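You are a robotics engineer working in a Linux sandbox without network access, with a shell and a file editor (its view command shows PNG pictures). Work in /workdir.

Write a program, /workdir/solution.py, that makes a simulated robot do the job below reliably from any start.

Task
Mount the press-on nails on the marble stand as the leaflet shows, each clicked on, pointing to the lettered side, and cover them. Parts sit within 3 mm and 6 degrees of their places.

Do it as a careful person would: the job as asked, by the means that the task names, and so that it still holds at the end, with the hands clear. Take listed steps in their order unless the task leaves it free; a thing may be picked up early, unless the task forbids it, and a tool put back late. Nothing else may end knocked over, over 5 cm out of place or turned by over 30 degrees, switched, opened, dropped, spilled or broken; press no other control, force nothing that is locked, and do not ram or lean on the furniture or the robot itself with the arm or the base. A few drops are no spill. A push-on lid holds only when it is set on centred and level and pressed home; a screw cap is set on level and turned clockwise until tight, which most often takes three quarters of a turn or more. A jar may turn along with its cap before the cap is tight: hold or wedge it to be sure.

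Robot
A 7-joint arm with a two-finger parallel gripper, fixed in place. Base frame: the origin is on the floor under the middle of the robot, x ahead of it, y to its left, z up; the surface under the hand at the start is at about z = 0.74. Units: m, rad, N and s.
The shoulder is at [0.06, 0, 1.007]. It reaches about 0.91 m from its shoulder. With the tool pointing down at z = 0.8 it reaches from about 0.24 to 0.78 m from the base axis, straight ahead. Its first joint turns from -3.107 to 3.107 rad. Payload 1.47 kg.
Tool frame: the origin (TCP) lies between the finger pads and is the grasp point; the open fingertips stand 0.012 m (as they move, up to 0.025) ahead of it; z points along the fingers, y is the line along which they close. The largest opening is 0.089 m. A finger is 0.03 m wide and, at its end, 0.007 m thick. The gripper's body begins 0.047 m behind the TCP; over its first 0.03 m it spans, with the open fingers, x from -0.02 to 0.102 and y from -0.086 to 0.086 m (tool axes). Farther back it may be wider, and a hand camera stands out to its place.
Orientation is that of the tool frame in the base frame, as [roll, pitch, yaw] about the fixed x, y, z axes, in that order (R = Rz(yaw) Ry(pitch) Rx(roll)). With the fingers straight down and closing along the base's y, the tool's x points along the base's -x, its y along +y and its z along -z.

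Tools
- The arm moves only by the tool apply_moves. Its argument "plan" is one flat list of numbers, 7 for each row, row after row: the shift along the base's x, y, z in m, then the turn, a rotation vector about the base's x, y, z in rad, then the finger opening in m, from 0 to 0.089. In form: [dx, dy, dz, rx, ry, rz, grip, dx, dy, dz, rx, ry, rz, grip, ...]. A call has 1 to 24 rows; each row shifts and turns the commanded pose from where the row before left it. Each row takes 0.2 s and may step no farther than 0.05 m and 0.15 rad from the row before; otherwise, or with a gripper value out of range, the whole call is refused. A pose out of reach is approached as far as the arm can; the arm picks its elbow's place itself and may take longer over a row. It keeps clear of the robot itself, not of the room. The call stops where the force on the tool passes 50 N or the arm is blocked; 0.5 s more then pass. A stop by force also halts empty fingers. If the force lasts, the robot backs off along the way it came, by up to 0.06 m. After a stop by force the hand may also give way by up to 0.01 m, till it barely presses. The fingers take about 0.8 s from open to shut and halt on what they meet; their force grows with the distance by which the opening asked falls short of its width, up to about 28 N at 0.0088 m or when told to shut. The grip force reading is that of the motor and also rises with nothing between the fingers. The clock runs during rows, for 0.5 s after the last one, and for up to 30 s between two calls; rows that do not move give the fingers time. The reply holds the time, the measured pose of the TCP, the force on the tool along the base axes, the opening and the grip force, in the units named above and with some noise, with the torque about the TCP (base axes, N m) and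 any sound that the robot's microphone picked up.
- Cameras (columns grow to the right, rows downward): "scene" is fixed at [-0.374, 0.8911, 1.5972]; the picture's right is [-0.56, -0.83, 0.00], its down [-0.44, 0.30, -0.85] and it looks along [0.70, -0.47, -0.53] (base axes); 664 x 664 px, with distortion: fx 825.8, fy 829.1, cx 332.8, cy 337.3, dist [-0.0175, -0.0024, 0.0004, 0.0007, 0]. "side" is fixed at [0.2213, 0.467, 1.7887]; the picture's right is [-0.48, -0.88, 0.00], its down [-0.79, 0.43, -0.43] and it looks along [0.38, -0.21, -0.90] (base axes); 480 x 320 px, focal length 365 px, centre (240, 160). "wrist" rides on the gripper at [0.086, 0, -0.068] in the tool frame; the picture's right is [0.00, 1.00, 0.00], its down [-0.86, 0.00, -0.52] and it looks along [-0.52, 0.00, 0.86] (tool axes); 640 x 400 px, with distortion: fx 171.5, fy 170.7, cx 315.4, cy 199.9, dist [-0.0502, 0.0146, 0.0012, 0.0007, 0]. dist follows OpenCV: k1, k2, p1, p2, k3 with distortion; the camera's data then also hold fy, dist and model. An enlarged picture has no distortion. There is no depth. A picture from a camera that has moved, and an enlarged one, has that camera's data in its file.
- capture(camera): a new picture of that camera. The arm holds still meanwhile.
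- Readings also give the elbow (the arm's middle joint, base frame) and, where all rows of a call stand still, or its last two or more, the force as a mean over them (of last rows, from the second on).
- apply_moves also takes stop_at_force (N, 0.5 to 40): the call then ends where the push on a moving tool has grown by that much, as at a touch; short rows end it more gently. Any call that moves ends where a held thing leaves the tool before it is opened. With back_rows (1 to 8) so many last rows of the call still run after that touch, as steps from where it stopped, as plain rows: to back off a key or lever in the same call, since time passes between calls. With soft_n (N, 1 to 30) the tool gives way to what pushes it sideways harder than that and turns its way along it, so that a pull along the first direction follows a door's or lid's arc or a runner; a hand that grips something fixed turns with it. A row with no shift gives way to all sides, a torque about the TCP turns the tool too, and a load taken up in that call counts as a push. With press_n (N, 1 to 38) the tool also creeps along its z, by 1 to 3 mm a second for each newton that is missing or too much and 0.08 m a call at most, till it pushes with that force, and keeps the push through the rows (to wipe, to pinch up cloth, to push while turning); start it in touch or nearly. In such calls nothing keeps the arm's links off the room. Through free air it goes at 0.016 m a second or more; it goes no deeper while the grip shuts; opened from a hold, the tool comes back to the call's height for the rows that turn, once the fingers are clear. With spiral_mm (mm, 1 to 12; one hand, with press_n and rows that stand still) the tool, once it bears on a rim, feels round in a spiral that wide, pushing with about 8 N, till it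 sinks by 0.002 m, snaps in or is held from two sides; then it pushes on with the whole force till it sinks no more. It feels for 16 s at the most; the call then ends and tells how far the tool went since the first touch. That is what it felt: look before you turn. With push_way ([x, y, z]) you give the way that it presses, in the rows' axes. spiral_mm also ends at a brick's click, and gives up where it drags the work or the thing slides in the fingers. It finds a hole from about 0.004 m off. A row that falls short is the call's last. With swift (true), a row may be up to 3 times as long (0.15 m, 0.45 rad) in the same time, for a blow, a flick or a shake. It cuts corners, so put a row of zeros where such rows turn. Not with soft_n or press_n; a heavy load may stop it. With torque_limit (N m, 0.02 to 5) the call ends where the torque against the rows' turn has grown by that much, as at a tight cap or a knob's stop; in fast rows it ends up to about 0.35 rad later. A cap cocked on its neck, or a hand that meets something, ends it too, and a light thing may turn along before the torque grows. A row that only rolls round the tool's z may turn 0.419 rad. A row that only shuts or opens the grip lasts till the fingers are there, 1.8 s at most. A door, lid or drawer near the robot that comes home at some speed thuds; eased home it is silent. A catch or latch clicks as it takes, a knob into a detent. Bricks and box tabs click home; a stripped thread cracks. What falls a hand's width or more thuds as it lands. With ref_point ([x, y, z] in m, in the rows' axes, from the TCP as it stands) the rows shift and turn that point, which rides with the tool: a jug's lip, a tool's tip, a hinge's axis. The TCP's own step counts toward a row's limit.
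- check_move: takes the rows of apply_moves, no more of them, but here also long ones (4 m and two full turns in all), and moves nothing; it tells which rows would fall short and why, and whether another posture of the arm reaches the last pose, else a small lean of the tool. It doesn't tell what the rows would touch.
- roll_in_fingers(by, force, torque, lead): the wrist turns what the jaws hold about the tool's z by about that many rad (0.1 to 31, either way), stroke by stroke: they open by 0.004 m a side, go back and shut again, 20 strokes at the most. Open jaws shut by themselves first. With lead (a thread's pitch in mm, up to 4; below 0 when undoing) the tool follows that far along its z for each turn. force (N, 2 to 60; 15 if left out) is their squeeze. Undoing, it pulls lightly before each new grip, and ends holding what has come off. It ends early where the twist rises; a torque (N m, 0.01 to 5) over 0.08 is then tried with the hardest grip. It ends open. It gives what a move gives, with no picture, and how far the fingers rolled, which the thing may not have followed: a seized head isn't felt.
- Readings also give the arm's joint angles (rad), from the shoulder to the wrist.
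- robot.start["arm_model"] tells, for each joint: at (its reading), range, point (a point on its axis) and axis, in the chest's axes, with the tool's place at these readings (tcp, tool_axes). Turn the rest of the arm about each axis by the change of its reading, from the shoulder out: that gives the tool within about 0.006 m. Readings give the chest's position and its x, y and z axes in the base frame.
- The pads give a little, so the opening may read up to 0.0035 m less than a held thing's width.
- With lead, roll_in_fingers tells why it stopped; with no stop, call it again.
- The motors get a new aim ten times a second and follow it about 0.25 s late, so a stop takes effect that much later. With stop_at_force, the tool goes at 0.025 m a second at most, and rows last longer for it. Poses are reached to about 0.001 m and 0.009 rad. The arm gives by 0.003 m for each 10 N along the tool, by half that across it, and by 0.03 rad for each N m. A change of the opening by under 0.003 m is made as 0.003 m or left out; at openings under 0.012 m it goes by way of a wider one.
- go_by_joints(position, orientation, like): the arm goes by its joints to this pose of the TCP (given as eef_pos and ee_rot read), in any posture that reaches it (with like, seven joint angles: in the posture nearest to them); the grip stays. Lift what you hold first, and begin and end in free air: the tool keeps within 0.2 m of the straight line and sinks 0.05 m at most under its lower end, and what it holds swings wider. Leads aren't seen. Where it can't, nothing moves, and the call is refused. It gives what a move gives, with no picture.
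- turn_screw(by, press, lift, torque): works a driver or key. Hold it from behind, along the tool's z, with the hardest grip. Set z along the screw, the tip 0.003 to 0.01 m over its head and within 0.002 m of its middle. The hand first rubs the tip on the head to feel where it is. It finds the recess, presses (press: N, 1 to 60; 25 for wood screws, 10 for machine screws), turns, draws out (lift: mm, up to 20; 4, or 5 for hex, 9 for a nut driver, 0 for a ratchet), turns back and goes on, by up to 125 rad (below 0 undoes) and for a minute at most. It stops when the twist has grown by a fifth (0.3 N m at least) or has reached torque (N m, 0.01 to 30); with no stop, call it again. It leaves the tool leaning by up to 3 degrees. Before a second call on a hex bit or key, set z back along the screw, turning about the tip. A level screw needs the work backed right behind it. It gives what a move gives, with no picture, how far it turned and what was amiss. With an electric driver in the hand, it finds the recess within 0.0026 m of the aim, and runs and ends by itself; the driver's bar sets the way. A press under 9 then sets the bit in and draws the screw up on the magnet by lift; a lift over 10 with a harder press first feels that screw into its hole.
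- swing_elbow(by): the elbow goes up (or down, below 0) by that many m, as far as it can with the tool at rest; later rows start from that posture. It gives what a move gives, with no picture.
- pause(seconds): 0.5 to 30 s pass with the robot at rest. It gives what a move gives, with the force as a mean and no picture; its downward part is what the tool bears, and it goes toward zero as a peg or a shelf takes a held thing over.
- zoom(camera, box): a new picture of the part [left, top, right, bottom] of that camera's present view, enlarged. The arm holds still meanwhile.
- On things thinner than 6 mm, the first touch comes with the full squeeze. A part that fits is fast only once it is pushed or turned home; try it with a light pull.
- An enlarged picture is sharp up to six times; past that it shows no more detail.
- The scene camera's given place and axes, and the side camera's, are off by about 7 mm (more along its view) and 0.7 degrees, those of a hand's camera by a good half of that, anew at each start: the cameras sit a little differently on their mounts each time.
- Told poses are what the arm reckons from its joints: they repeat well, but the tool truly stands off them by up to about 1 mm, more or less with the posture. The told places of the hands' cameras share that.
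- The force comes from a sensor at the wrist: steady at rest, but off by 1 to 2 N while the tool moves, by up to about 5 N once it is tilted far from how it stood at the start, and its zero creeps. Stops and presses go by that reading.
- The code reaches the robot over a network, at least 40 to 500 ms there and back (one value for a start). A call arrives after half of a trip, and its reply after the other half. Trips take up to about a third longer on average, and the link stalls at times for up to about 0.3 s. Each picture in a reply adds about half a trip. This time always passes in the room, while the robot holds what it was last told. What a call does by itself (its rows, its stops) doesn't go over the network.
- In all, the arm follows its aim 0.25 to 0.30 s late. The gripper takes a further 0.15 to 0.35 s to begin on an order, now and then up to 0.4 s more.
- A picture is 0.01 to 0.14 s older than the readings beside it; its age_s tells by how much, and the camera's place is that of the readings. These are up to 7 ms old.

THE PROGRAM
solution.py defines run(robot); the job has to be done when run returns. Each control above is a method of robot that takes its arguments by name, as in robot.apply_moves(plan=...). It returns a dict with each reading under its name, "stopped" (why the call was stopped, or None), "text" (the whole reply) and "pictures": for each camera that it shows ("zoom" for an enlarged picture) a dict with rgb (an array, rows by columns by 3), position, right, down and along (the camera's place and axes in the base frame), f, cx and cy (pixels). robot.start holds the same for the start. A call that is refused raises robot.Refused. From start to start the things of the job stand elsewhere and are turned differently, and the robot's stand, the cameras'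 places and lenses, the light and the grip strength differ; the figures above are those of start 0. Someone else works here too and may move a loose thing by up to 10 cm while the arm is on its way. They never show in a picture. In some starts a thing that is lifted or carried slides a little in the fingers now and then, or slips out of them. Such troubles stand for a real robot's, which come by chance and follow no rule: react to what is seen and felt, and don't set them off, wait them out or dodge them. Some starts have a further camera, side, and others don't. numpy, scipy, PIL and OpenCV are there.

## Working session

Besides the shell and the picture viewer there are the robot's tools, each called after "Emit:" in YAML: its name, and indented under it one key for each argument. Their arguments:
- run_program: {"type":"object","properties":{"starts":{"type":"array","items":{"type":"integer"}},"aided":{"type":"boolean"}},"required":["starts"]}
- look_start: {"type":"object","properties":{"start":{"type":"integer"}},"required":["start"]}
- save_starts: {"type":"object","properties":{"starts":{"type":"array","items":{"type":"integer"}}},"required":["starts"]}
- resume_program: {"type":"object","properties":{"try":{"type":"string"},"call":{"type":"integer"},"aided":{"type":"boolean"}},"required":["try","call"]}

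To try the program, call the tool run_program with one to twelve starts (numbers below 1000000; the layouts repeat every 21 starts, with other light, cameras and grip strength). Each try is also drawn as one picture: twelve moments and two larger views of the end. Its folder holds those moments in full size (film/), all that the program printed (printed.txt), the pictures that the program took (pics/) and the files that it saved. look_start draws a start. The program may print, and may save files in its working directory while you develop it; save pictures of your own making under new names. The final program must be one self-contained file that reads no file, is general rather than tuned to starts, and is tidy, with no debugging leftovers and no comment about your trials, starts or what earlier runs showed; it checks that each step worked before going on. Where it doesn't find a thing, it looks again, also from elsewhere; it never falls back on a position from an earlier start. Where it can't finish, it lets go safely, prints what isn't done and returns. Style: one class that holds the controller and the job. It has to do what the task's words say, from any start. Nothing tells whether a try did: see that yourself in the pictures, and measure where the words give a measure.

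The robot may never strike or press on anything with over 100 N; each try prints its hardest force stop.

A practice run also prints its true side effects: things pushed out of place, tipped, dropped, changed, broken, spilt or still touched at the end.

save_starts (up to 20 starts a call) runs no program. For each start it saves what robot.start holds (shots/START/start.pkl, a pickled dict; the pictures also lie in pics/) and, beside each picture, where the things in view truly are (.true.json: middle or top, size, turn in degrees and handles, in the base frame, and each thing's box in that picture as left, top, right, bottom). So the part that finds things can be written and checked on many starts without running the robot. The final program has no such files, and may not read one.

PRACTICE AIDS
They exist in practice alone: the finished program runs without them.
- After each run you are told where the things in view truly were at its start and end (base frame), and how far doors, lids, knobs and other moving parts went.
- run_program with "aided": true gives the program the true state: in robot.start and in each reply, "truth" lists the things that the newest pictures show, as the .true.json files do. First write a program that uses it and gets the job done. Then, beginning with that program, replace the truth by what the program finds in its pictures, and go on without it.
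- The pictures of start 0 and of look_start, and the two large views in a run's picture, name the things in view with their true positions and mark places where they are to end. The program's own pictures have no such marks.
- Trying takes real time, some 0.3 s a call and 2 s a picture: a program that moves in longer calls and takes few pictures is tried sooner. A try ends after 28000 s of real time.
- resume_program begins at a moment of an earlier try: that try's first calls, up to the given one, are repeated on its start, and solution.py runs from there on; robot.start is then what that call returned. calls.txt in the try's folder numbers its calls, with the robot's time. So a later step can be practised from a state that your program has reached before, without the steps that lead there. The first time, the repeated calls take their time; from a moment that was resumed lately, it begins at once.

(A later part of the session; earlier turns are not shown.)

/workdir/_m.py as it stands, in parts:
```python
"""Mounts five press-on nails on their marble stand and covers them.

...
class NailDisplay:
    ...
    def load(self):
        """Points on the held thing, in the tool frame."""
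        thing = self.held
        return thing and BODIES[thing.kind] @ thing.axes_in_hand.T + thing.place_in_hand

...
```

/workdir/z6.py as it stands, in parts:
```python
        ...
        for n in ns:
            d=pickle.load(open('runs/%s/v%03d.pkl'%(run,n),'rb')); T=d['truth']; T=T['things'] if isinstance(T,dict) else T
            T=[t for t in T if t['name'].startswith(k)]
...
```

```bash
cd /workdir; cat src/f_grasp.py; cat src/dev_log.py; cat build.sh lg.sh sb.sh dbg.py u7.py e.py
```

```text
    # ---- Choosing a grasp

    @staticmethod
    def square_pinches(thing):
        """Ways to pinch a part between opposite faces, in its own frame, with the box that the pads have to miss."""
        def pinch(centre, line, width, depths, missed=None):
            return Record(centre=np.multiply(centre, MM), line=line, width=width * MM, skew=np.zeros(3), depths=depths,
                          missed=missed, cost=0.3 * bool(missed))

        x, y, z = np.eye(3)
        if thing.kind == "cover":
            return [pinch((0, 0, 78), thing.axes.T @ unit(np.cross(thing.axes[:, 2], UP)), 16, (8, 6))]
        if thing.kind == "holder":
            lines = [level(yaw) for yaw in np.arange(0, 180, 20) * DEG] if tilt(thing) < 20 * DEG else [
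                thing.axes.T @ unit(np.cross(thing.axes[:, 2], UP))]
            return ([pinch((0, 0, 10.5), line, 19.7, (6, 4)) for line in lines]
                    + [pinch((0, 0, 36), line, 17.7, (8, 5), (24, 24, 0, 15, 12)) for line in lines])
        length, width = NAILS[thing.kind]
        return [pinch((-1.5, 0, 11), y, max(width, 12.5), (8, 6, 4)), pinch((1, 0, 11), y, max(width, 12.5), (2.5,)),
                pinch((0.08 * length, 0, 14.7), x, length, (7, 5, 4, 3.2, 2.5)),
                pinch((0, 0, 4.5), x, 12.5, (5, 3.5), (length, width + 2, 10, 18)), pinch((0, 0, 8.3), z, 16.8, (5, 4))]

    @staticmethod
    def skew_pinches(thing):
        """Pinches along any level line, between the outermost points, where friction holds them."""
        points, found = np.vstack(SHAPES[thing.kind]), []
        heights = points @ thing.axes[2]
        points = points[heights > heights.min() + 3.5 * MM]
        for yaw in np.arange(0, 180, 10) * DEG:
            line = thing.axes.T @ level(yaw)
            span = points @ line
            one, other = points[span > span.max() - 0.4 * MM], points[span < span.min() + 0.4 * MM]
            apart = np.linalg.norm(np.cross(one[:, None] - other, line), axis=2)
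            i, j = np.unravel_index(apart.argmin(), apart.shape)
            if apart[i, j] < 0.55 * np.ptp(span):
                found.append(Record(centre=(one[i] + other[j]) / 2, line=line, width=np.ptp(span), missed=None,
                                    skew=(one[i] - other[j]) / 2, depths=(5, 3.5, 2.2),
                                    cost=1 + 3 * apart[i, j] / np.ptp(span)))
        return found

    def upright_grasps(self, thing):
        """Grasps from straight above that fit the way in which a thing is set on the stand."""
        if tilt(thing) > 3 * DEG:
            return []
        if thing.kind == "holder":
            yaws, width, tips = np.arange(0, 360, 15) * DEG, 19.7 * MM, 9.5 * MM
        elif thing.kind == "cover":
            yaws, width, tips = heading(thing.axes[:, 1]) + np.array([0, np.pi]), 16 * MM, 69 * MM
        else:
            yaws, width, tips = [heading(-thing.axes[:, 0])], max(NAILS[thing.kind][1], 12.5) * MM, 3 * MM
        tcp = thing.place + (tips + fingertip(width)) * UP
        grasps = [Record(tcp=tcp, axes=hand_axes(yaw), width=width, opening=width + 2 * room, cost=cost, put=None,
                         centre=thing.place, line=None if thing.kind not in NAILS else thing.axes[:, 1])
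                  for yaw in yaws for room, cost in ROOMS]
        for grasp in grasps * (thing.kind == "cover"):
            grasp.cost += 1 + grasp.axes[:, 0] @ self.stand.axes[:, 1]
        return self.clear_grasps(thing, grasps)

    def clear_grasps(self, thing, grasps):
        """The grasps that the hand can come down to without brushing anything, at a cost for small gaps."""
        floors, obstacles, kept = self.floors(), self.obstacles(thing), []
        if thing.kind == "cover":
            obstacles.append(self.solid(thing, *COVER))
        for width, opening in {(grasp.width, grasp.opening) for grasp in grasps}:
            group = [grasp for grasp in grasps if (grasp.width, grasp.opening) == (width, opening)]
            tcp, axes = np.array([grasp.tcp for grasp in group]), np.array([grasp.axes for grasp in group])
            low = np.minimum(*(self.hand_clearance(tcp, axes, span, floors) for span in (width, opening)))
            good = np.flatnonzero(low > SKIN + 0.6 * MM)
            if len(good):
                gap = np.min([self.hand_clearance(tcp[good] + rise * UP, axes[good], opening, obstacles)
                              for rise in (0, 0.012, 0.025)], 0)
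                for i, room in zip(good, gap):
                    group[i].cost += 250 * max(0, 8 * MM - room)
                    kept += [group[i]] * int(room > 1.8 * MM)
        return kept

    def turning_grasps(self, thing, pinches):
        """Grasps by which a part can be set down elsewhere, more upright if possible, each with the lean to do so."""
        points = BODIES[thing.kind] @ thing.axes.T + thing.place
        ups = np.array([hand_axes(0, lean)[2] for lean in LEANS])
        grasps = []
        for pinch in pinches:
            centre, line, width = thing.place + thing.axes @ pinch.centre, thing.axes @ pinch.line, pinch.width
            if abs(line[2]) > 0.55:
                continue
            if abs(line[2]) < 0.15:
                line = unit(line * (1, 1, 0))
            down = unit(line * line[2] - UP)
            group = []
            for side, lean in product((1, -1), LEANS):
                axes = turn(side * line * -lean) @ np.column_stack([np.cross(side * line, down), side * line, down])
                skew = np.abs(thing.axes @ pinch.skew @ axes)
                group += [Record(tcp=centre - axes @ (along * MM, 0, fingertip(width) - depth * MM - skew[2]), axes=axes,
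                                 width=width, opening=width + 2 * room, centre=centre, line=line, frame=(side, lean),
                                 cost=pinch.cost + cost + 0.03 * abs(along) + 2.5 / depth + 3 * abs(line[2])
                                 + 0.4 * abs(lean))
                          for along, depth, (room, cost) in product((-11, -8, -4, 0, 4, 8, 11), pinch.depths, ROOMS)
                          if abs(along) + skew[0] / MM < 12 and (abs(along) in (0, 8) or tilt(thing) > 20 * DEG)]
            group = self.clear_grasps(thing, group)
            if not group:
                continue
            tcp, axes = np.array([grasp.tcp for grasp in group]), np.array([grasp.axes for grasp in group])
            balls = self.hand_balls(width)
            lowest = (balls[:, :3] @ ups.T - balls[:, 3:] - 4 * MM * (balls[:, 3:] > 0.01)).min(0)
            under = (((points - tcp[:, None]) @ axes) @ ups.T).min(1)
            drop = np.maximum(0, under - lowest + 0.6 * MM)
            slant = np.arccos(np.clip((thing.axes[:, 2] @ axes) @ ups.T, -1, 1)) / DEG
            steep = np.abs((thing.axes[:, 0] @ axes) @ ups.T) * (thing.kind in NAILS)
            costs = np.where(slant < (8 if thing.kind == "holder" else 22), slant / 12,
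                             np.where(slant < 110, 5 + np.abs(slant - 90) / 20, 8 + slant / 90))
            costs = costs + 5 * steep + 0.5 * drop / MM + 0.4 * np.abs(LEANS) + 1000 * (drop > 3 * MM)
            if pinch.missed:
                costs[self.hand_clearance(tcp, axes, width, [self.solid(thing, *pinch.missed)]) < 0] += 1000
            best = {}
            for grasp, row in zip(group, costs):
                grasp.cost, grasp.put = grasp.cost + row.min(), LEANS[row.argmin()]
                if grasp.cost < getattr(best.get(grasp.frame), "cost", 1000):
                    best[grasp.frame] = grasp
            grasps += best.values()
        return grasps

    def choose(self, grasps, doubt):
        """The cheapest grasp that the arm reaches.  Doubt varies the choice after a failure."""
        for grasp in grasps:
            grasp.cost += doubt * self.chance.random()
        grasps = sorted(grasps, key=lambda grasp: grasp.cost)
        for first in range(0, len(grasps), 48):
            batch = grasps[first:first + 48]
            tcp, axes = np.array([grasp.tcp for grasp in batch]), np.array([grasp.axes for grasp in batch])
            joints, effort = self.postures(tcp, axes)
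            lifted, miss = self.inverse(tcp + 0.06 * UP, axes, joints, 10)
            effort[(miss > MM) | (lifted[:, 3] > FOLDED)] = np.inf
            total = 0.3 * effort + [grasp.cost for grasp in batch]
            if np.isfinite(total.min()):
                grasp = batch[total.argmin()]
                grasp.joints = joints[total.argmin()]
                return grasp
        return None

    def plan(self, thing):
        doubt = 0.8 * min(self.failures[thing.kind], 4)
        direct = self.choose(self.upright_grasps(thing), doubt)
        if thing.kind == "cover":
            return direct if tilt(thing) < 3 * DEG else self.choose(
                self.turning_grasps(thing, self.square_pinches(thing)), doubt)
        if direct and direct.cost < 1.6 + doubt:
            return direct
        square = self.choose(self.turning_grasps(thing, self.square_pinches(thing)), doubt)
        if square and square.cost < 7.5 + doubt:
            return square
        skew = self.choose(self.turning_grasps(thing, self.skew_pinches(thing)), doubt)
        return min(filter(None, (square, skew)), key=lambda grasp: grasp.cost, default=None) or direct


import pickle, time, traceback
np.set_printoptions(suppress=True, linewidth=200, precision=2)
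def brief(x):
    if isinstance(x, Thing):
        return '<%s %s rpy%s s%.2f%s>' % (x.kind, (x.place*1e3).round(1), Rotation.from_matrix(x.axes).as_euler('xyz', degrees=True).round(1), x.share, '' if x.seat is None else ' seat%d' % x.seat)
    if isinstance(x, Record):
        if hasattr(x, 'rgb'): return 'v%d' % x.n
        if hasattr(x, 'put'): return 'grasp(w%.1f o%.1f tcp%s lean%.0f put%s c%.1f)' % (x.width*1e3, x.opening*1e3, (x.tcp*1e3).round(1), -np.degrees(np.arcsin(x.axes[2,0])), None if x.put is None else round(x.put/DEG), x.cost)
        return 'rec'
    if isinstance(x, np.ndarray): return str((x*1e3).round(1)) if x.shape == (3,) else 'arr'
    if isinstance(x, (list, tuple)): return '[' + ' '.join(brief(y) for y in x[:3]) + (' ..]' if len(x) > 3 else ']')
    if isinstance(x, float): return '%.4g' % x
    return str(x) if not callable(x) else 'fn'
class Dev(NailDisplay):
    n = 0; depth = 0; t = 0; calls = 0; quiet = 0
    out = None; shares = []
    def log(self, *a):
        if Dev.out is None: Dev.out = open('log.txt', 'w')
        print('%6.1f #%d %s' % (self.t, self.calls, ' ' * self.depth), *a, file=Dev.out, flush=True)
    def read(self, reply):
        self.t = reply.get('time', 0)
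        if reply.get('heard') or reply.get('stopped'): self.log('!', reply.get('heard'), (reply.get("stopped") or "").replace("stopped in ", "").replace("the force on the tool", "F")[:38], (np.array(reply['eef_pos'])*1e3).round(1), np.array(reply['ft_force']), 'w%.1f' % (reply['width']*1e3))
        super().read(reply)
    def view(self, shot, tcp, axes, opening):
        self.n += 1
        held = self.held and pose(self.held.kind, self.held.place, self.held.axes)
        pickle.dump(dict(shot={k: (cv2.imencode('.png', v)[1] if k == 'rgb' else v) for k, v in shot.items()}, tcp=tcp, axes=axes, opening=opening, joints=self.joints, tag=self.task, truth=self.truth,
                         state=dict({k: getattr(self, k) for k in 'balance dim table_top table mount_error clutter haze'.split()},
                                    **{k: (lambda x: x and vars(x))(getattr(self, k)) for k in ('stand', 'cover', 'leaflet', 'held')},
                                    **{k: [vars(x) for x in getattr(self, k)] for k in ('parts', 'boards')})), open('v%03d.pkl' % self.n, 'wb'))
        v = super().view(shot, tcp, axes, opening); v.n = self.n
        return v
    def fit(self, thing, views, play, *a, **k):
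        before = pose(thing.kind, thing.place, thing.axes)
        share = super().fit(thing, views, play, *a, **k)
        self.shares.append(share)
        if not self.quiet:
            self.log('fit', thing.kind, brief(views), 's%.2f' % share, 'd', ((thing.place - before.place)*1e3).round(2), (rotvec(thing.axes @ before.axes.T)/DEG).round(2), *(['mount', self.mount_error/np.repeat([MM, DEG], 3)] if k.get('calibrate') else []))
        return share
    def recognise(self, kind, near, views, known=(), attitude=None, rests=RESTS):
        self.quiet += 1; r = super().recognise(kind, near, views, known, attitude, rests); self.quiet -= 1
        self.log('recognise', brief(views), brief(r), 'd', ((middle(r) - near)*1e3).round(2), '' if attitude is None else 'dyaw %.1f' % (rotvec(r.axes @ attitude.T)[2]/DEG))
        return r
    def refit(self, thing, view, play, frame, span=2):
        self.quiet += 1; r = super().refit(thing, view, play, frame, span); self.quiet -= 1
        self.log('refit', brief(view), brief(r), 'd', ((r.place - thing.place)*1e3).round(2), (rotvec(r.axes @ thing.axes.T)/DEG).round(1)); return r
    def face_cover(self, cover, span, play=1.5):
        a = pose('cover', cover.place, cover.axes); r = super().face_cover(cover, span, play)
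        self.log('face_cover v%d' % self.n, brief(cover), 'w%.2f' % r, 'd', ((middle(cover) - middle(a))*1e3).round(2), (rotvec(cover.axes @ a.axes.T)/DEG).round(1)); return r
    def check_seats(self):
        self.quiet += 1; self.shares = []; super().check_seats(); self.quiet -= 1; self.log('seats best', max(self.shares, default=0))
    def hold(self, thing):
        super().hold(thing); self.log('hold', (thing.place_in_hand*1e3).round(2), 'w%.1f' % (self.width*1e3), brief(thing))
    pressing = None
    def press(self):
        self.pressing = self.tcp
        try: return super().press()
        finally: self.pressing = None
    def rows(self, *a, **k):
        r = super().rows(*a, **k)
        if self.pressing is not None: self.log('bear', ((self.tcp - self.pressing)*1e3).round(1), self.wrench)
        return r
    def hop(self, tcp, axes, joints):
        self.aim = (self.joints, joints, self.tcp, tcp); return super().hop(tcp, axes, joints)
    def reach(self, tcp, axes=None, within=0.6 * MM):
        t0 = self.t; super().reach(tcp, axes, within); self.log('reach %.0fs' % (self.t - t0), (tcp*1e3).round(1), 'err', ((self.tcp - tcp)*1e3).round(2), '' if axes is None else (rotvec(self.axes @ axes.T)/DEG).round(2))
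    def feel_down(self, depth, force=2.5, step=MM):
        a = self.tcp; r = super().feel_down(depth, force, step); self.log('feel_down %.1f' % (depth*1e3), r, ((self.tcp - a)*1e3).round(2), self.wrench[:3]); return r
def traced(name):
    plain = getattr(Dev, name)
    def f(self, *a, **k):
        self.log(name, *[brief(x) for x in a]); self.depth += 1; t0 = time.process_time()
        try:
            r = plain(self, *a, **k)
            if r is not None and name not in ('survey', 'calibrate', 'look_in_hand'): self.log('->', brief(r), 'cpu %.1f' % (time.process_time() - t0))
            return r
        except Setback as e:
            self.log('SETBACK', e); raise
        except Exception as e:
            self.log('ERROR', traceback.format_exc()[-600:]); raise
        finally: self.depth -= 1
    setattr(Dev, name, f)
for name in 'survey calibrate search inspect note plan pick release set_aside insert line_up check_seats make_room nudge shift press confirm mount push_home straighten let_go retreat review'.split(): traced(name)
def run(robot):
    pickle.dump(dict(robot.start), open('start.pkl', 'wb'))
    Dev.truth = None
    d = globals().get("Dev_factory", Dev)(robot)
    def counted(name):
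        plain = getattr(robot, name)
        def f(**k):
            try: r = plain(**k)
            except robot.Refused as e: d.log('REFUSED', name, str(e)[:30], *d.aim); raise
            d.calls += 1
            if name == 'zoom': d.truth = r.get('truth')
            return r
        setattr(robot, name, f)
    for name in ('apply_moves', 'go_by_joints', 'pause', 'zoom'): counted(name)
    try: d.work()
    except Exception: print(traceback.format_exc()[-700:])
    print('t %.0f calls %d pics %d cpu %.0f' % (d.t, d.calls, d.n, time.process_time()))
#!/bin/sh
cd /workdir; cat src/a_head.py > _s.py; echo >> _s.py
cat src/b_motion.py src/c_camera.py src/d_vision.py src/e_survey.py src/f_grasp.py src/g_find.py src/h_job.py >> _s.py
if [ "$1" = dev ]; then cat _s.py src/dev_log.py $2 > solution.py; else cp _s.py solution.py; fi
python3 -c "import solution"; wc -l solution.py
#!/bin/sh
# lg.sh dir pattern before after [nth]
f=runs/$1/log.txt; n=$(grep -n "$2" $f | sed -n "${5:-1}p" | cut -d: -f1); a=$((n-$3)); [ $a -lt 1 ] && a=1
sed -n "${a},$((n+$4))p" $f | sed -E 's/: the force on the tool changed[^[]*/ /; s/: the force on the tool ch/ /; s/  +/ /g; s/\[ /[/g' | cut -c1-170
#!/bin/sh
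# sb.sh RUN [before]: context of the first line of each setback
for f in runs/$1*/log.txt; do echo "== $f"; awk -v B=${2:-3} '{h[NR]=$0} / pick /{p=$0} /SETBACK/{ if (NR>last+1) { if (p!=lp) print p; lp=p; for(i=NR-B;i<=NR;i++) if (h[i]!=p) print h[i]; print ""}; last=NR}' $f | sed -E 's/: the force on the too//; s/  +/ /g; s/\[ /[/g' | cut -c1-165; done
import numpy as np, cv2, pickle, glob, os, sys, subprocess
from data import mont, Rb
subprocess.run('cd /workdir; cat src/a_head.py > _m.py; echo >> _m.py; cat src/b_motion.py src/c_camera.py src/d_vision.py src/e_survey.py src/f_grasp.py src/g_find.py src/h_job.py >> _m.py',shell=True)
from _m import *
np.set_printoptions(suppress=True,linewidth=170,precision=2)
def load(run,n,j=None):
    d='runs/'+run
    if j is None:
        r=Rb(); r.start=pickle.load(open(d+'/start.pkl','rb')); j=NailDisplay(r)
    v=pickle.load(open(d+'/v%03d.pkl'%n,'rb')); v['shot']['rgb']=cv2.imdecode(v['shot']['rgb'],1)
    st=v['state']; mk=lambda x: x and Thing(**{k:w for k,w in x.items() if k in Thing.__dataclass_fields__})
    for k,x in st.items(): setattr(j,k,[mk(y) for y in x] if k in('parts','boards') else mk(x) if k in('stand','cover','leaflet','held') else x)
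    if j.held: j.held=min([t for t in j.things() if t.kind==j.held.kind],key=lambda t:np.linalg.norm(t.place-j.held.place))
    j.tcp,j.axes,j.width=v['tcp'],v['axes'],v['opening']; j.grip=j.width
    if 'joints' in v: j.joints=v['joints']
    w=j.view(v['shot'],v['tcp'],v['axes'],v['opening']); w.truth=v['truth']; w.n=n
    return j,w
def draw(j,w,things=(),text=''):
    im=np.clip(w.rgb*(1 if j.balance is None else j.balance),0,255).astype(np.uint8).copy()
    for t in things:
        if t is None: continue
        for u in j.outline(w,t)[1][::2]: cv2.circle(im,tuple(np.round(u).astype(int).tolist()),1,(255,0,255),-1)
    cv2.putText(im,'v%d %s'%(w.n,text),(4,20),0,.7,(255,255,0),2)
    return cv2.resize(im,(640,400))
def sheet_of(items,cols=3,w=500,over=True):
    ims=[]
    for run,n in items:
        j,v=load(run,n); ims.append(draw(j,v,j.things() if over else [],run[4:]))
    mont(ims,'m.png',cols,w)
if __name__=='__main__':
    items=[];over=True
    for a in sys.argv[1:]:
        if a=='raw': over=False
        elif '_' in a: run=a
        else: items.append((run,int(a)))
    sheet_of(items,over=over)
from dbg import *
import sys,re
from scipy.optimize import least_squares
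def things(v):
    T=v.truth; return T['things'] if isinstance(T,dict) else T
def corr(j,v,t,reach=4):
    P,px,n=j.outline(v,t); off,seen=j.edges(v,px,n,reach,.08); k=seen&(abs(off)<2.5)
    return (P[k]-t.place)@t.axes,px[k]+off[k,None]*n[k],n[k]
def gather(run):
    j=None; L=open('runs/'+run+'/log.txt').read()
    n0=int(re.findall(r'fit stand \[v(\d+) [^\n]*mount',L)[-1]); V=[]
    for n in range(n0-1,n0+8): j,v=load(run,n,j); V.append(v)
    s=pose('stand',j.stand.place,j.stand.axes); j.fit(s,V[1:],(4,4,0,0,0,2),(20,14,10,7,5,4,4),calibrate=True); m0=j.mount_error.copy(); D=[]
    for v in V[1:]:
        c=pose('stand',s.place,s.axes); j.fit(c,[v],(3,3,3,1,1,2),(8,5,4)); D.append((v,)+corr(j,v,c))
    t=pose('fingertips',V[0].tcp,V[0].tool); j.fit(t,[V[0]],(2,2,0,0,0,0),(24,16,10,6,4),V[0].tool); F=(V[0],)+corr(j,V[0],t)
    H=[]; table=j.table
    for a,b,rest in re.findall(r'recognise \[v(\d+) v(\d+)\] <holder ([^\n]*)',L):
        x=[float(q) for q in re.findall(r'-?\d+\.\d*',rest)]
        if abs(x[3])+abs(x[4])>8 or x[6]<.7: continue
        for n in (a,b):
            j,v=load(run,int(n),j); h=pose('holder',np.array(x[:3])*MM,np.eye(3))
            T=min([q for q in things(v) if q['name']=='nail tip holder'],key=lambda q:np.linalg.norm(q['centre']-middle(h)),default=None)
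            if T is None or np.linalg.norm(T['centre']-middle(h))>.01: continue
            if j.fit(h,[v],(2,2,2,0,0,0),(8,5,4))>.6: H.append((v,)+corr(j,v,h)+(np.array(T['centre'])-(0,0,.023),))
    return dict(m0=m0,s=s,D=D,F=F,H=H,table=table,true=[x for x in things(V[1]) if 'marble' in x['name']][0])
if __name__=='__main__':
    out={}
    for run in ['016_start%d'%s for s in range(6)]+['017_start%d'%s for s in range(6,18)]:
        g=gather(run)
        for d in g['D']+g['H']+[g['F']]: d[0].rgb=d[0].soft=d[0].classes=d[0].truth=None
        g['s']=(g['s'].place,g['s'].axes); out[run]=g
    pickle.dump(out,open('cal.pkl','wb')); print(g['true'],len(g['H']))
import re
def sub(f,a,b,n=1):
    s=open('src/'+f).read(); assert s.count(a)>=1,(f,a); assert n!=1 or s.count(a)==1,(f,a,s.count(a)); open('src/'+f,'w').write(s.replace(a,b))
def between(f,a,b,new):
    s=open('src/'+f).read(); i=s.index(a); k=s.index(b,i+1) if b else len(s); open('src/'+f,'w').write(s[:i]+new+s[k:])
```

```bash
cd /workdir; cp -r src src_v6; ls runs/024_start40 | head -20 | tr '\n' ' '; cat runs/024_start40/printed.txt | head -60; grep -n -E "^ *[0-9.]+ #[0-9]+ +(mount|search|SETBACK|set_aside|make_room|nudge|shift|pick|let_go|retreat)" runs/024_start40/log.txt | sed -E 's/  +/ /g' | cut -c1-140 | sed -n '30,140p'
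```

```text
calls.txt film film.png log.txt pics printed.txt solution.py start.pkl v001.pkl v002.pkl v003.pkl v004.pkl v005.pkl v006.pkl v007.pkl v008.pkl v009.pkl v010.pkl v011.pkl v012.pkl Setback: the blue nail does not sit at its place.
Setback: the pink nail slipped out of the fingers.
Setback: the blue nail was in the way of the fingers.
Setback: the pink nail is no longer where it was.
Setback: the blue nail was in the way of the fingers.
Setback: the blue nail was in the way of the fingers.
Setback: not found: blue.
Setback: not found: blue.
Setback: not found: blue.
Setback: not found: blue.
A view is left out: the arm was held up on its way.
Setback: not found: blue.
Setback: not found: blue.
Setback: not found: blue.
Setback: not found: blue.
Setback: not found: blue.
Not done: the blue nail is not mounted; the cover is not on.
t 2127 calls 1706 pics 251 cpu 137
580:1003.9 #814 let_go
581:1003.9 #814 search
589:1020.5 #831 mount <blue [ 530.6 -118.8 781.3] rpy[135.7 -1.6 175.2] s0.78>
592:1020.5 #831 shift <blue [ 530.6 -118.8 781.3] rpy[135.7 -1.6 175.2] s0.78> grasp(w26.2 o38.2 tcp[ 529.2 -102.3 796. ] lean-14 put-58 c10
593:1020.5 #831 pick <blue [ 530.6 -118.8 781.3] rpy[135.7 -1.6 175.2] s0.78> grasp(w26.2 o38.2 tcp[ 529.2 -102.3 796. ] lean-14 put-58 c10.
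604:1061.4 #852 set_aside -1.012
615:1096.4 #882 mount <pink [ 596.1 -321.3 754.4] rpy[ 87.5 -1. -41.2] s0.87>
618:1096.4 #882 shift <pink [ 596.1 -321.3 754.4] rpy[ 87.5 -1. -41.2] s0.87> grasp(w30.0 o42.0 tcp[ 580.2 -343.2 774.1] lean-62 put22 c1.7)
619:1096.4 #882 pick <pink [ 596.1 -321.3 754.4] rpy[ 87.5 -1. -41.2] s0.87> grasp(w30.0 o42.0 tcp[ 580.2 -343.2 774.1] lean-62 put22 c1.7)
629:1124.9 #901 set_aside 0.384
631:1126.4 #902 SETBACK the pink nail slipped out of the fingers
632:1126.4 #902 SETBACK the pink nail slipped out of the fingers
633:1126.4 #902 SETBACK the pink nail slipped out of the fingers
634:1126.4 #902 let_go
635:1126.4 #902 search
641:1138.3 #914 mount <blue [372.9 -88.5 754.4] rpy[-137.2 -1.6 22.4] s0.87>
644:1138.3 #914 shift <blue [372.9 -88.5 754.4] rpy[-137.2 -1.6 22.4] s0.87> grasp(w12.5 o24.5 tcp[373.9 -90.7 773.5] lean-34 put-62 c8.0)
645:1138.3 #914 pick <blue [372.9 -88.5 754.4] rpy[-137.2 -1.6 22.4] s0.87> grasp(w12.5 o24.5 tcp[373.9 -90.7 773.5] lean-34 put-62 c8.0)
650:1155.5 #926 SETBACK the blue nail was in the way of the fingers
651:1155.5 #926 SETBACK the blue nail was in the way of the fingers
652:1155.5 #926 SETBACK the blue nail was in the way of the fingers
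653:1155.5 #926 let_go
654:1155.5 #926 search
660:1171.0 #939 mount <pink [ 494.3 -372.5 740.4] rpy[ 0. 0. 94.1] s0.79>
663:1171.0 #939 shift <pink [ 494.3 -372.5 740.4] rpy[ 0. 0. 94.1] s0.79> grasp(w30.0 o42.0 tcp[ 494.8 -370.1 774.8] lean2 put2 c0.8)
664:1171.0 #939 pick <pink [ 494.3 -372.5 740.4] rpy[ 0. 0. 94.1] s0.79> grasp(w30.0 o42.0 tcp[ 494.8 -370.1 774.8] lean2 put2 c0.8)
667:1181.4 #945 SETBACK the pink nail is no longer where it was
668:1181.4 #945 SETBACK the pink nail is no longer where it was
669:1181.4 #945 SETBACK the pink nail is no longer where it was
670:1181.4 #945 let_go
671:1181.4 #945 search
677:1193.2 #956 mount <pink [ 469. -314.8 740.4] rpy[ 0. 0. 93.7] s0.86>
680:1193.2 #956 pick <pink [ 469. -314.8 740.4] rpy[ 0. 0. 93.7] s0.86> grasp(w13.0 o25.0 tcp[ 469. -314.8 768.4] lean-0 putNone c1.0)
730:1261.7 #1013 mount <blue [377.3 -89.7 754.5] rpy[-137.5 1.1 27.9] s0.65>
733:1261.7 #1013 shift <blue [377.3 -89.7 754.5] rpy[-137.5 1.1 27.9] s0.65> grasp(w12.5 o24.5 tcp[378.4 -91.8 773.5] lean-34 put-62 c8.1)
734:1261.7 #1013 pick <blue [377.3 -89.7 754.5] rpy[-137.5 1.1 27.9] s0.65> grasp(w12.5 o24.5 tcp[378.4 -91.8 773.5] lean-34 put-62 c8.1)
739:1274.3 #1023 SETBACK the blue nail was in the way of the fingers
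740:1274.3 #1023 SETBACK the blue nail was in the way of the fingers
741:1274.3 #1023 SETBACK the blue nail was in the way of the fingers
742:1274.3 #1023 let_go
743:1274.3 #1023 search
749:1290.4 #1036 mount <blue [377.4 -89.8 754.4] rpy[-136.9 0.4 25.7] s0.71>
752:1290.4 #1036 shift <blue [377.4 -89.8 754.4] rpy[-136.9 0.4 25.7] s0.71> grasp(w26.0 o38.0 tcp[370.4 -70.7 766.5] lean-2 put-50 c7.3)
753:1290.4 #1036 pick <blue [377.4 -89.8 754.4] rpy[-136.9 0.4 25.7] s0.71> grasp(w26.0 o38.0 tcp[370.4 -70.7 766.5] lean-2 put-50 c7.3)
758:1304.0 #1045 SETBACK the blue nail was in the way of the fingers
759:1304.0 #1045 SETBACK the blue nail was in the way of the fingers
760:1304.0 #1045 SETBACK the blue nail was in the way of the fingers
761:1304.0 #1045 let_go
762:1304.0 #1045 search
769:1317.5 #1057 mount <blue [377. -89. 754.5] rpy[-138.1 2.4 25.8] s0.65>
772:1317.5 #1057 shift <blue [377. -89. 754.5] rpy[-138.1 2.4 25.8] s0.65> grasp(w12.5 o24.5 tcp[377.3 -89.8 773.8] lean-30 put-62 c8.2)
773:1317.5 #1057 pick <blue [377. -89. 754.5] rpy[-138.1 2.4 25.8] s0.65> grasp(w12.5 o24.5 tcp[377.3 -89.8 773.8] lean-30 put-62 c8.2)
781:1348.1 #1077 set_aside -1.082
792:1376.3 #1099 mount <blue [361.9 -70.8 747.7] rpy[-94.9 -1.7 -0.4] s0.82>
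795:1376.3 #1099 shift <blue [361.9 -70.8 747.7] rpy[-94.9 -1.7 -0.4] s0.82> grasp(w26.0 o38.0 tcp[364.2 -44.3 766.9] lean-58 put26 c3.1)
796:1376.3 #1099 pick <blue [361.9 -70.8 747.7] rpy[-94.9 -1.7 -0.4] s0.82> grasp(w26.0 o38.0 tcp[364.2 -44.3 766.9] lean-58 put26 c3.1)
806:1405.0 #1119 set_aside 0.4538
816:1434.5 #1144 search
817:1440.2 #1150 search
827:1511.5 #1206 SETBACK not found: blue
828:1511.5 #1206 let_go
829:1511.5 #1206 search
843:1614.0 #1284 SETBACK not found: blue
844:1614.0 #1284 let_go
845:1614.0 #1284 search
858:1690.7 #1346 SETBACK no clear view was found
859:1692.9 #1348 SETBACK not found: blue
860:1692.9 #1348 let_go
861:1692.9 #1348 search
874:1773.9 #1411 SETBACK not found: blue
875:1773.9 #1411 let_go
876:1773.9 #1411 search
881:1803.0 #1437 retreat
892:1844.3 #1473 SETBACK no clear view was found
893:1846.5 #1475 SETBACK not found: blue
894:1846.5 #1475 let_go
895:1846.5 #1475 search
909:1926.5 #1540 SETBACK not found: blue
910:1926.5 #1540 let_go
911:1926.5 #1540 search
921:1988.2 #1592 SETBACK not found: blue
922:1988.2 #1592 let_go
923:1988.2 #1592 search
934:2062.7 #1653 SETBACK not found: blue
935:2062.7 #1653 let_go
936:2062.7 #1653 search
946:2123.3 #1704 SETBACK not found: blue
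947:2123.3 #1704 let_go
```

```bash
cd /workdir; sed -n '769,845p' runs/024_start40/log.txt | sed -E 's/  +/ /g; s/\[ /[/g' | cut -c1-175; cat > k1.py <<'E'
from u7 import *
import sys
run=sys.argv[1]; j=None
for n in range(int(sys.argv[2]),int(sys.argv[3])+1):
    v=pickle.load(open('runs/%s/v%03d.pkl'%(run,n),'rb')); T=v['truth']
    T=T['things'] if isinstance(T,dict) else T
    print(n,v['tag'],'tcp',(v['tcp']*1e3).round(0),'|',' '.join('%s%s'%(q['name'].replace('press-on nail','').replace('nail tip ','')[:10],(np.array(q['centre'])*1e3).round(0).astype(int)) for q in (T or []) if any(k in q['name'] for k in sys.argv[4:]) and 'centre' in q))
E
python3 k1.py 024_start40 128 150 purple blue
```

```text
1317.5 #1057 mount <blue [377. -89. 754.5] rpy[-138.1 2.4 25.8] s0.65>
1317.5 #1057 plan <blue [377. -89. 754.5] rpy[-138.1 2.4 25.8] s0.65>
1317.5 #1057 -> grasp(w12.5 o24.5 tcp[377.3 -89.8 773.8] lean-30 put-62 c8.2) cpu 1.0
1317.5 #1057 shift <blue [377. -89. 754.5] rpy[-138.1 2.4 25.8] s0.65> grasp(w12.5 o24.5 tcp[377.3 -89.8 773.8] lean-30 put-62 c8.2)
1317.5 #1057 pick <blue [377. -89. 754.5] rpy[-138.1 2.4 25.8] s0.65> grasp(w12.5 o24.5 tcp[377.3 -89.8 773.8] lean-30 put-62 c8.2)
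1331.7 #1063 recognise [v137] <blue [374.4 -88.3 753. ] rpy[-138.1 2.4 20.9] s0.65> d [-2.18 0.9 -0. ] dyaw -4.8
1331.7 #1063 refit v137 <blue [374.3 -88.3 753. ] rpy[-138.1 2.4 21. ] s0.65> d [-2.69 0.65 0. ] [0. -0. -4.8]
1334.1 #1065 reach 2s [374.5 -89.2 797.2] err [-0.02 -0.05 0.2 ] [0.21 -0. 0.23]
1340.6 #1071 reach 6s [374.5 -89.2 777.3] err [-0.52 0.05 -0.1 ] [-0.07 -0.38 0.26]
1342.5 #1072 ! None row 5: F changed by as much as was ask [374.2 -89.3 772.5] [0.6 -1.5 0.5] w24.0
1345.6 #1075 feel_down 4.9 False [0.1 -0.3 -4.6] [0.8 -1.6 0.4]
1346.8 #1076 hold [-8.87 0.18 17.52] w12.4 <blue [374. -88.4 753. ] rpy[-138.1 2.4 20.9] s0.65>
1348.1 #1077 set_aside -1.082
1353.8 #1082 reach 4s [359.5 -79.5 776. ] err [-0.05 -0.5 -0.42] [0.51 0.01 0.15]
1357.1 #1083 ! None row 13: F changed by as much as was as [359.2 -80.1 764.9] [0.7 -3.7 1.6] w12.4
1359.3 #1085 ! None row 2: F changed by as much as was ask [359.1 -80.1 764.9] [0.8 -3.7 1.6] w12.4
1360.4 #1086 feel_down 25.0 True [-0.3 0.1 -10.7] [0.6 -3.3 1.2]
1360.4 #1086 release 0.01
1367.4 #1091 inspect [blue] [358.9 -58.8 746.4]
1376.3 #1099 recognise [v138 v139] <blue [361.9 -70.9 747.3] rpy[-94.9 -1.7 -0.4] s0.82> d [2.98 -4.54 -0.33] 
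1376.3 #1099 note <blue [361.9 -70.9 747.3] rpy[-94.9 -1.7 -0.4] s0.82> [v138 v139]
1376.3 #1099 fit blue [v138 v139] s0.79 d [-0.01 0.01 0. ] [-0. 0. -0.02]
1376.3 #1099 -> True cpu 0.0
1376.3 #1099 mount <blue [361.9 -70.8 747.7] rpy[-94.9 -1.7 -0.4] s0.82>
1376.3 #1099 plan <blue [361.9 -70.8 747.7] rpy[-94.9 -1.7 -0.4] s0.82>
1376.3 #1099 -> grasp(w26.0 o38.0 tcp[364.2 -44.3 766.9] lean-58 put26 c3.1) cpu 1.3
1376.3 #1099 shift <blue [361.9 -70.8 747.7] rpy[-94.9 -1.7 -0.4] s0.82> grasp(w26.0 o38.0 tcp[364.2 -44.3 766.9] lean-58 put26 c3.1)
1376.3 #1099 pick <blue [361.9 -70.8 747.7] rpy[-94.9 -1.7 -0.4] s0.82> grasp(w26.0 o38.0 tcp[364.2 -44.3 766.9] lean-58 put26 c3.1)
1388.1 #1105 recognise [v140] <blue [359.4 -71.2 747.3] rpy[-94.9 -1.7 0.3] s0.56> d [-2.66 -0.34 -0. ] dyaw 0.7
1388.1 #1105 refit v140 <blue [359.4 -71.2 747.3] rpy[-94.9 -1.7 0.4] s0.61> d [-2.52 -0.35 0. ] [0. 0. 0.8]
1390.5 #1107 reach 2s [361.3 -44.6 787.2] err [0.29 0.03 0. ] [0.02 -0.02 0.12]
1392.9 #1109 reach 2s [361.3 -44.6 771.6] err [-0.21 -0.27 -0.36] [0.02 -0.02 0.12]
1395.0 #1110 ! None row 8: F changed by as much as was ask [361.5 -44.9 765.8] [1. -1. 1.2] w38.4
1397.3 #1112 ! None row 2: F changed by as much as was ask [361.6 -44.9 765.8] [1. -1.1 1.2] w38.4
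1398.4 #1113 feel_down 8.7 True [0.5 0. -5.4] [1.3 -1.3 1.1]
1402.3 #1117 reach 4s [361.3 -44.6 766.9] err [0.09 -0.17 0.6 ] [0.02 0.01 -0.44]
1403.8 #1118 hold [-2.76 1.91 32.98] w26.0 <blue [359.6 -71.2 747.7] rpy[-94.9 -1.7 0.4] s0.82>
1405.0 #1119 set_aside 0.4538
1410.8 #1123 ! None row 1: F changed by as much as was ask [392.5 -118.3 781.9] [1.1 -1.6 1. ] w26.0
1415.9 #1128 reach 7s [391.4 -118.5 779.9] err [0.15 0.52 0.03] [0.01 -0.08 -0.05]
1417.5 #1129 ! None row 5: F changed by as much as was ask [391.2 -118.3 777.7] [1. -1.4 0.7] w26.0
1419.9 #1131 ! None row 3: F changed by as much as was ask [391.1 -118.7 777.1] [0.9 -1.8 0.9] w26.0
1422.3 #1133 ! None row 3: F changed by as much as was ask [390.8 -119. 776.3] [1. -1.7 0.9] w26.0
1424.5 #1135 ! None row 3: F changed by as much as was ask [391.2 -118.5 776. ] [1.1 -2. 0.9] w26.0
1425.7 #1136 feel_down 25.0 True [-0.3 -0.6 -3.9] [0.9 -1.7 0.8]
1425.7 #1136 release 0.01
1432.2 #1141 inspect [blue] [389.3 -99.8 757.4]
1434.5 #1144 search
1440.2 #1150 search
1440.2 #1150 survey
1475.6 #1176 REFUSED go_by_joints it found no way there; nothing [-0.95 -0.65 1.3 1.87 0.69 1.39 2.45] [-0.76 -0.73 1.11 2.04 0.61 1.54 2.43] [0.43 0.32 1.05] [0.36 0.26 1.03]
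1486.8 #1187 fit board [v143 v144 v145 ..] s0.72 d [1.52 -0.65 0. ] [0. 0. 1.86]
1486.8 #1187 fit board [v143 v144 v145 ..] s0.58 d [1.28 -0.89 0. ] [0. 0. -1.89]
1486.8 #1187 fit leaflet [v143 v144 v145 ..] s0.86 d [-2.12 3.9 0. ] [0. 0. 0.07]
1486.8 #1187 inspect [blue] [397. -103.8 752.4]
1493.4 #1191 inspect [blue] [548.8 -76.8 750.4]
1501.3 #1196 inspect [blue] [542.7 48.6 750.4]
1505.0 #1200 inspect [blue] [557.7 -124.4 750.4]
1511.5 #1206 SETBACK not found: blue
1511.5 #1206 let_go
1511.5 #1206 search
1511.5 #1206 check_seats
1519.1 #1212 seats best 0.3561643835616438
1519.1 #1212 survey
1568.3 #1255 fit board [v155 v156 v157 ..] s0.57 d [1.24 0.25 0. ] [0. 0. -2.]
1568.3 #1255 fit board [v155 v156 v157 ..] s0.65 d [1.05 1.28 0. ] [0. 0. 1.58]
1568.3 #1255 fit leaflet [v155 v156 v157 ..] s0.77 d [-0.46 2.11 0. ] [0. 0. 0.13]
1568.3 #1255 inspect [blue] [396. -104.6 752.4]
1576.6 #1260 inspect [blue] [537.2 11.5 750.4]
1580.7 #1264 inspect [blue] [543.2 -36.7 750.4]
1587.9 #1268 inspect [blue] [534.9 -152. 750.4]
1595.4 #1275 recognise [v167 v168] <blue [509.8 -138.7 738.5] rpy[-3.9 -65.3 -78.7] s-0.01> d [-7.62 15.09 -17.76] 
1595.4 #1275 recognise [v167 v168] <blue [506.7 -131.7 754.7] rpy[173.3 -35.2 -62. ] s0.16> d [-8.02 7.46 -13.89] 
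1610.0 #1280 inspect [blue] [550.9 48. 750.4]
1614.0 #1284 SETBACK not found: blue
1614.0 #1284 let_go
1614.0 #1284 search
128 pink tcp [528.  -4. 854.] | purple [ 394 -107  749] blue [374 -83 747]
129 blue tcp [379. -92. 805.] | purple [ 394 -107  749] blue [374 -83 747]
130 search tcp [364. -79. 941.] | purple [ 396 -107  749] blue [374 -83 747]
131 search tcp [383. -81. 827.] | purple [ 396 -107  749] blue [374 -83 747]
132 search tcp [ 383. -141.  837.] | purple [ 396 -107  749] blue [374 -83 747]
133 blue tcp [371. -71. 798.] | purple [ 396 -107  749] blue [374 -83 747]
134 search tcp [372. -74. 942.] | purple [ 402 -109  749] blue [374 -83 747]
135 search tcp [383. -72. 828.] | purple [ 402 -109  749] blue [374 -83 747]
136 search tcp [ 403. -129.  837.] | purple [ 402 -109  749] blue [374 -83 747]
137 blue tcp [378. -90. 805.] | purple [ 402 -109  749] blue [374 -83 747]
138 blue tcp [408. -59. 850.] | purple [ 399 -109  748] blue [361 -62 746]
139 blue tcp [ 408. -119.  860.] | purple [ 399 -109  748] blue [361 -62 746]
140 blue tcp [364. -44. 795.] | purple [ 399 -109  748] blue [361 -62 746]
141 blue tcp [ 393. -120.  832.] | purple [ 408 -104  749] blue [ 397 -104  748]
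142 search tcp [ 387. -116.  941.] | purple [ 408 -104  749] blue [ 397 -104  748]
143 search tcp [ 487. -387. 1064.] | purple [ 408 -104  749] blue [ 397 -104  748]
144 search tcp [ 613. -166. 1064.] | purple [ 408 -104  749] blue [ 397 -104  748]
145 search tcp [ 622.  131. 1064.] | purple [ 408 -104  749] blue [ 397 -104  748]
146 search tcp [ 489.  386. 1064.] | purple [ 408 -104  749] blue [ 397 -104  748]
147 search tcp [ 363.  262. 1028.] | purple [ 408 -104  749] blue [ 397 -104  748]
148 search tcp [ 461.    1. 1028.] | purple [ 408 -104  749] blue [ 397 -104  748]
149 search tcp [ 368. -258. 1028.] | purple [ 408 -104  749] blue [ 397 -104  748]
150 search tcp [ 396. -103.  831.] | purple [ 408 -104  749] blue [ 397 -104  748]
```

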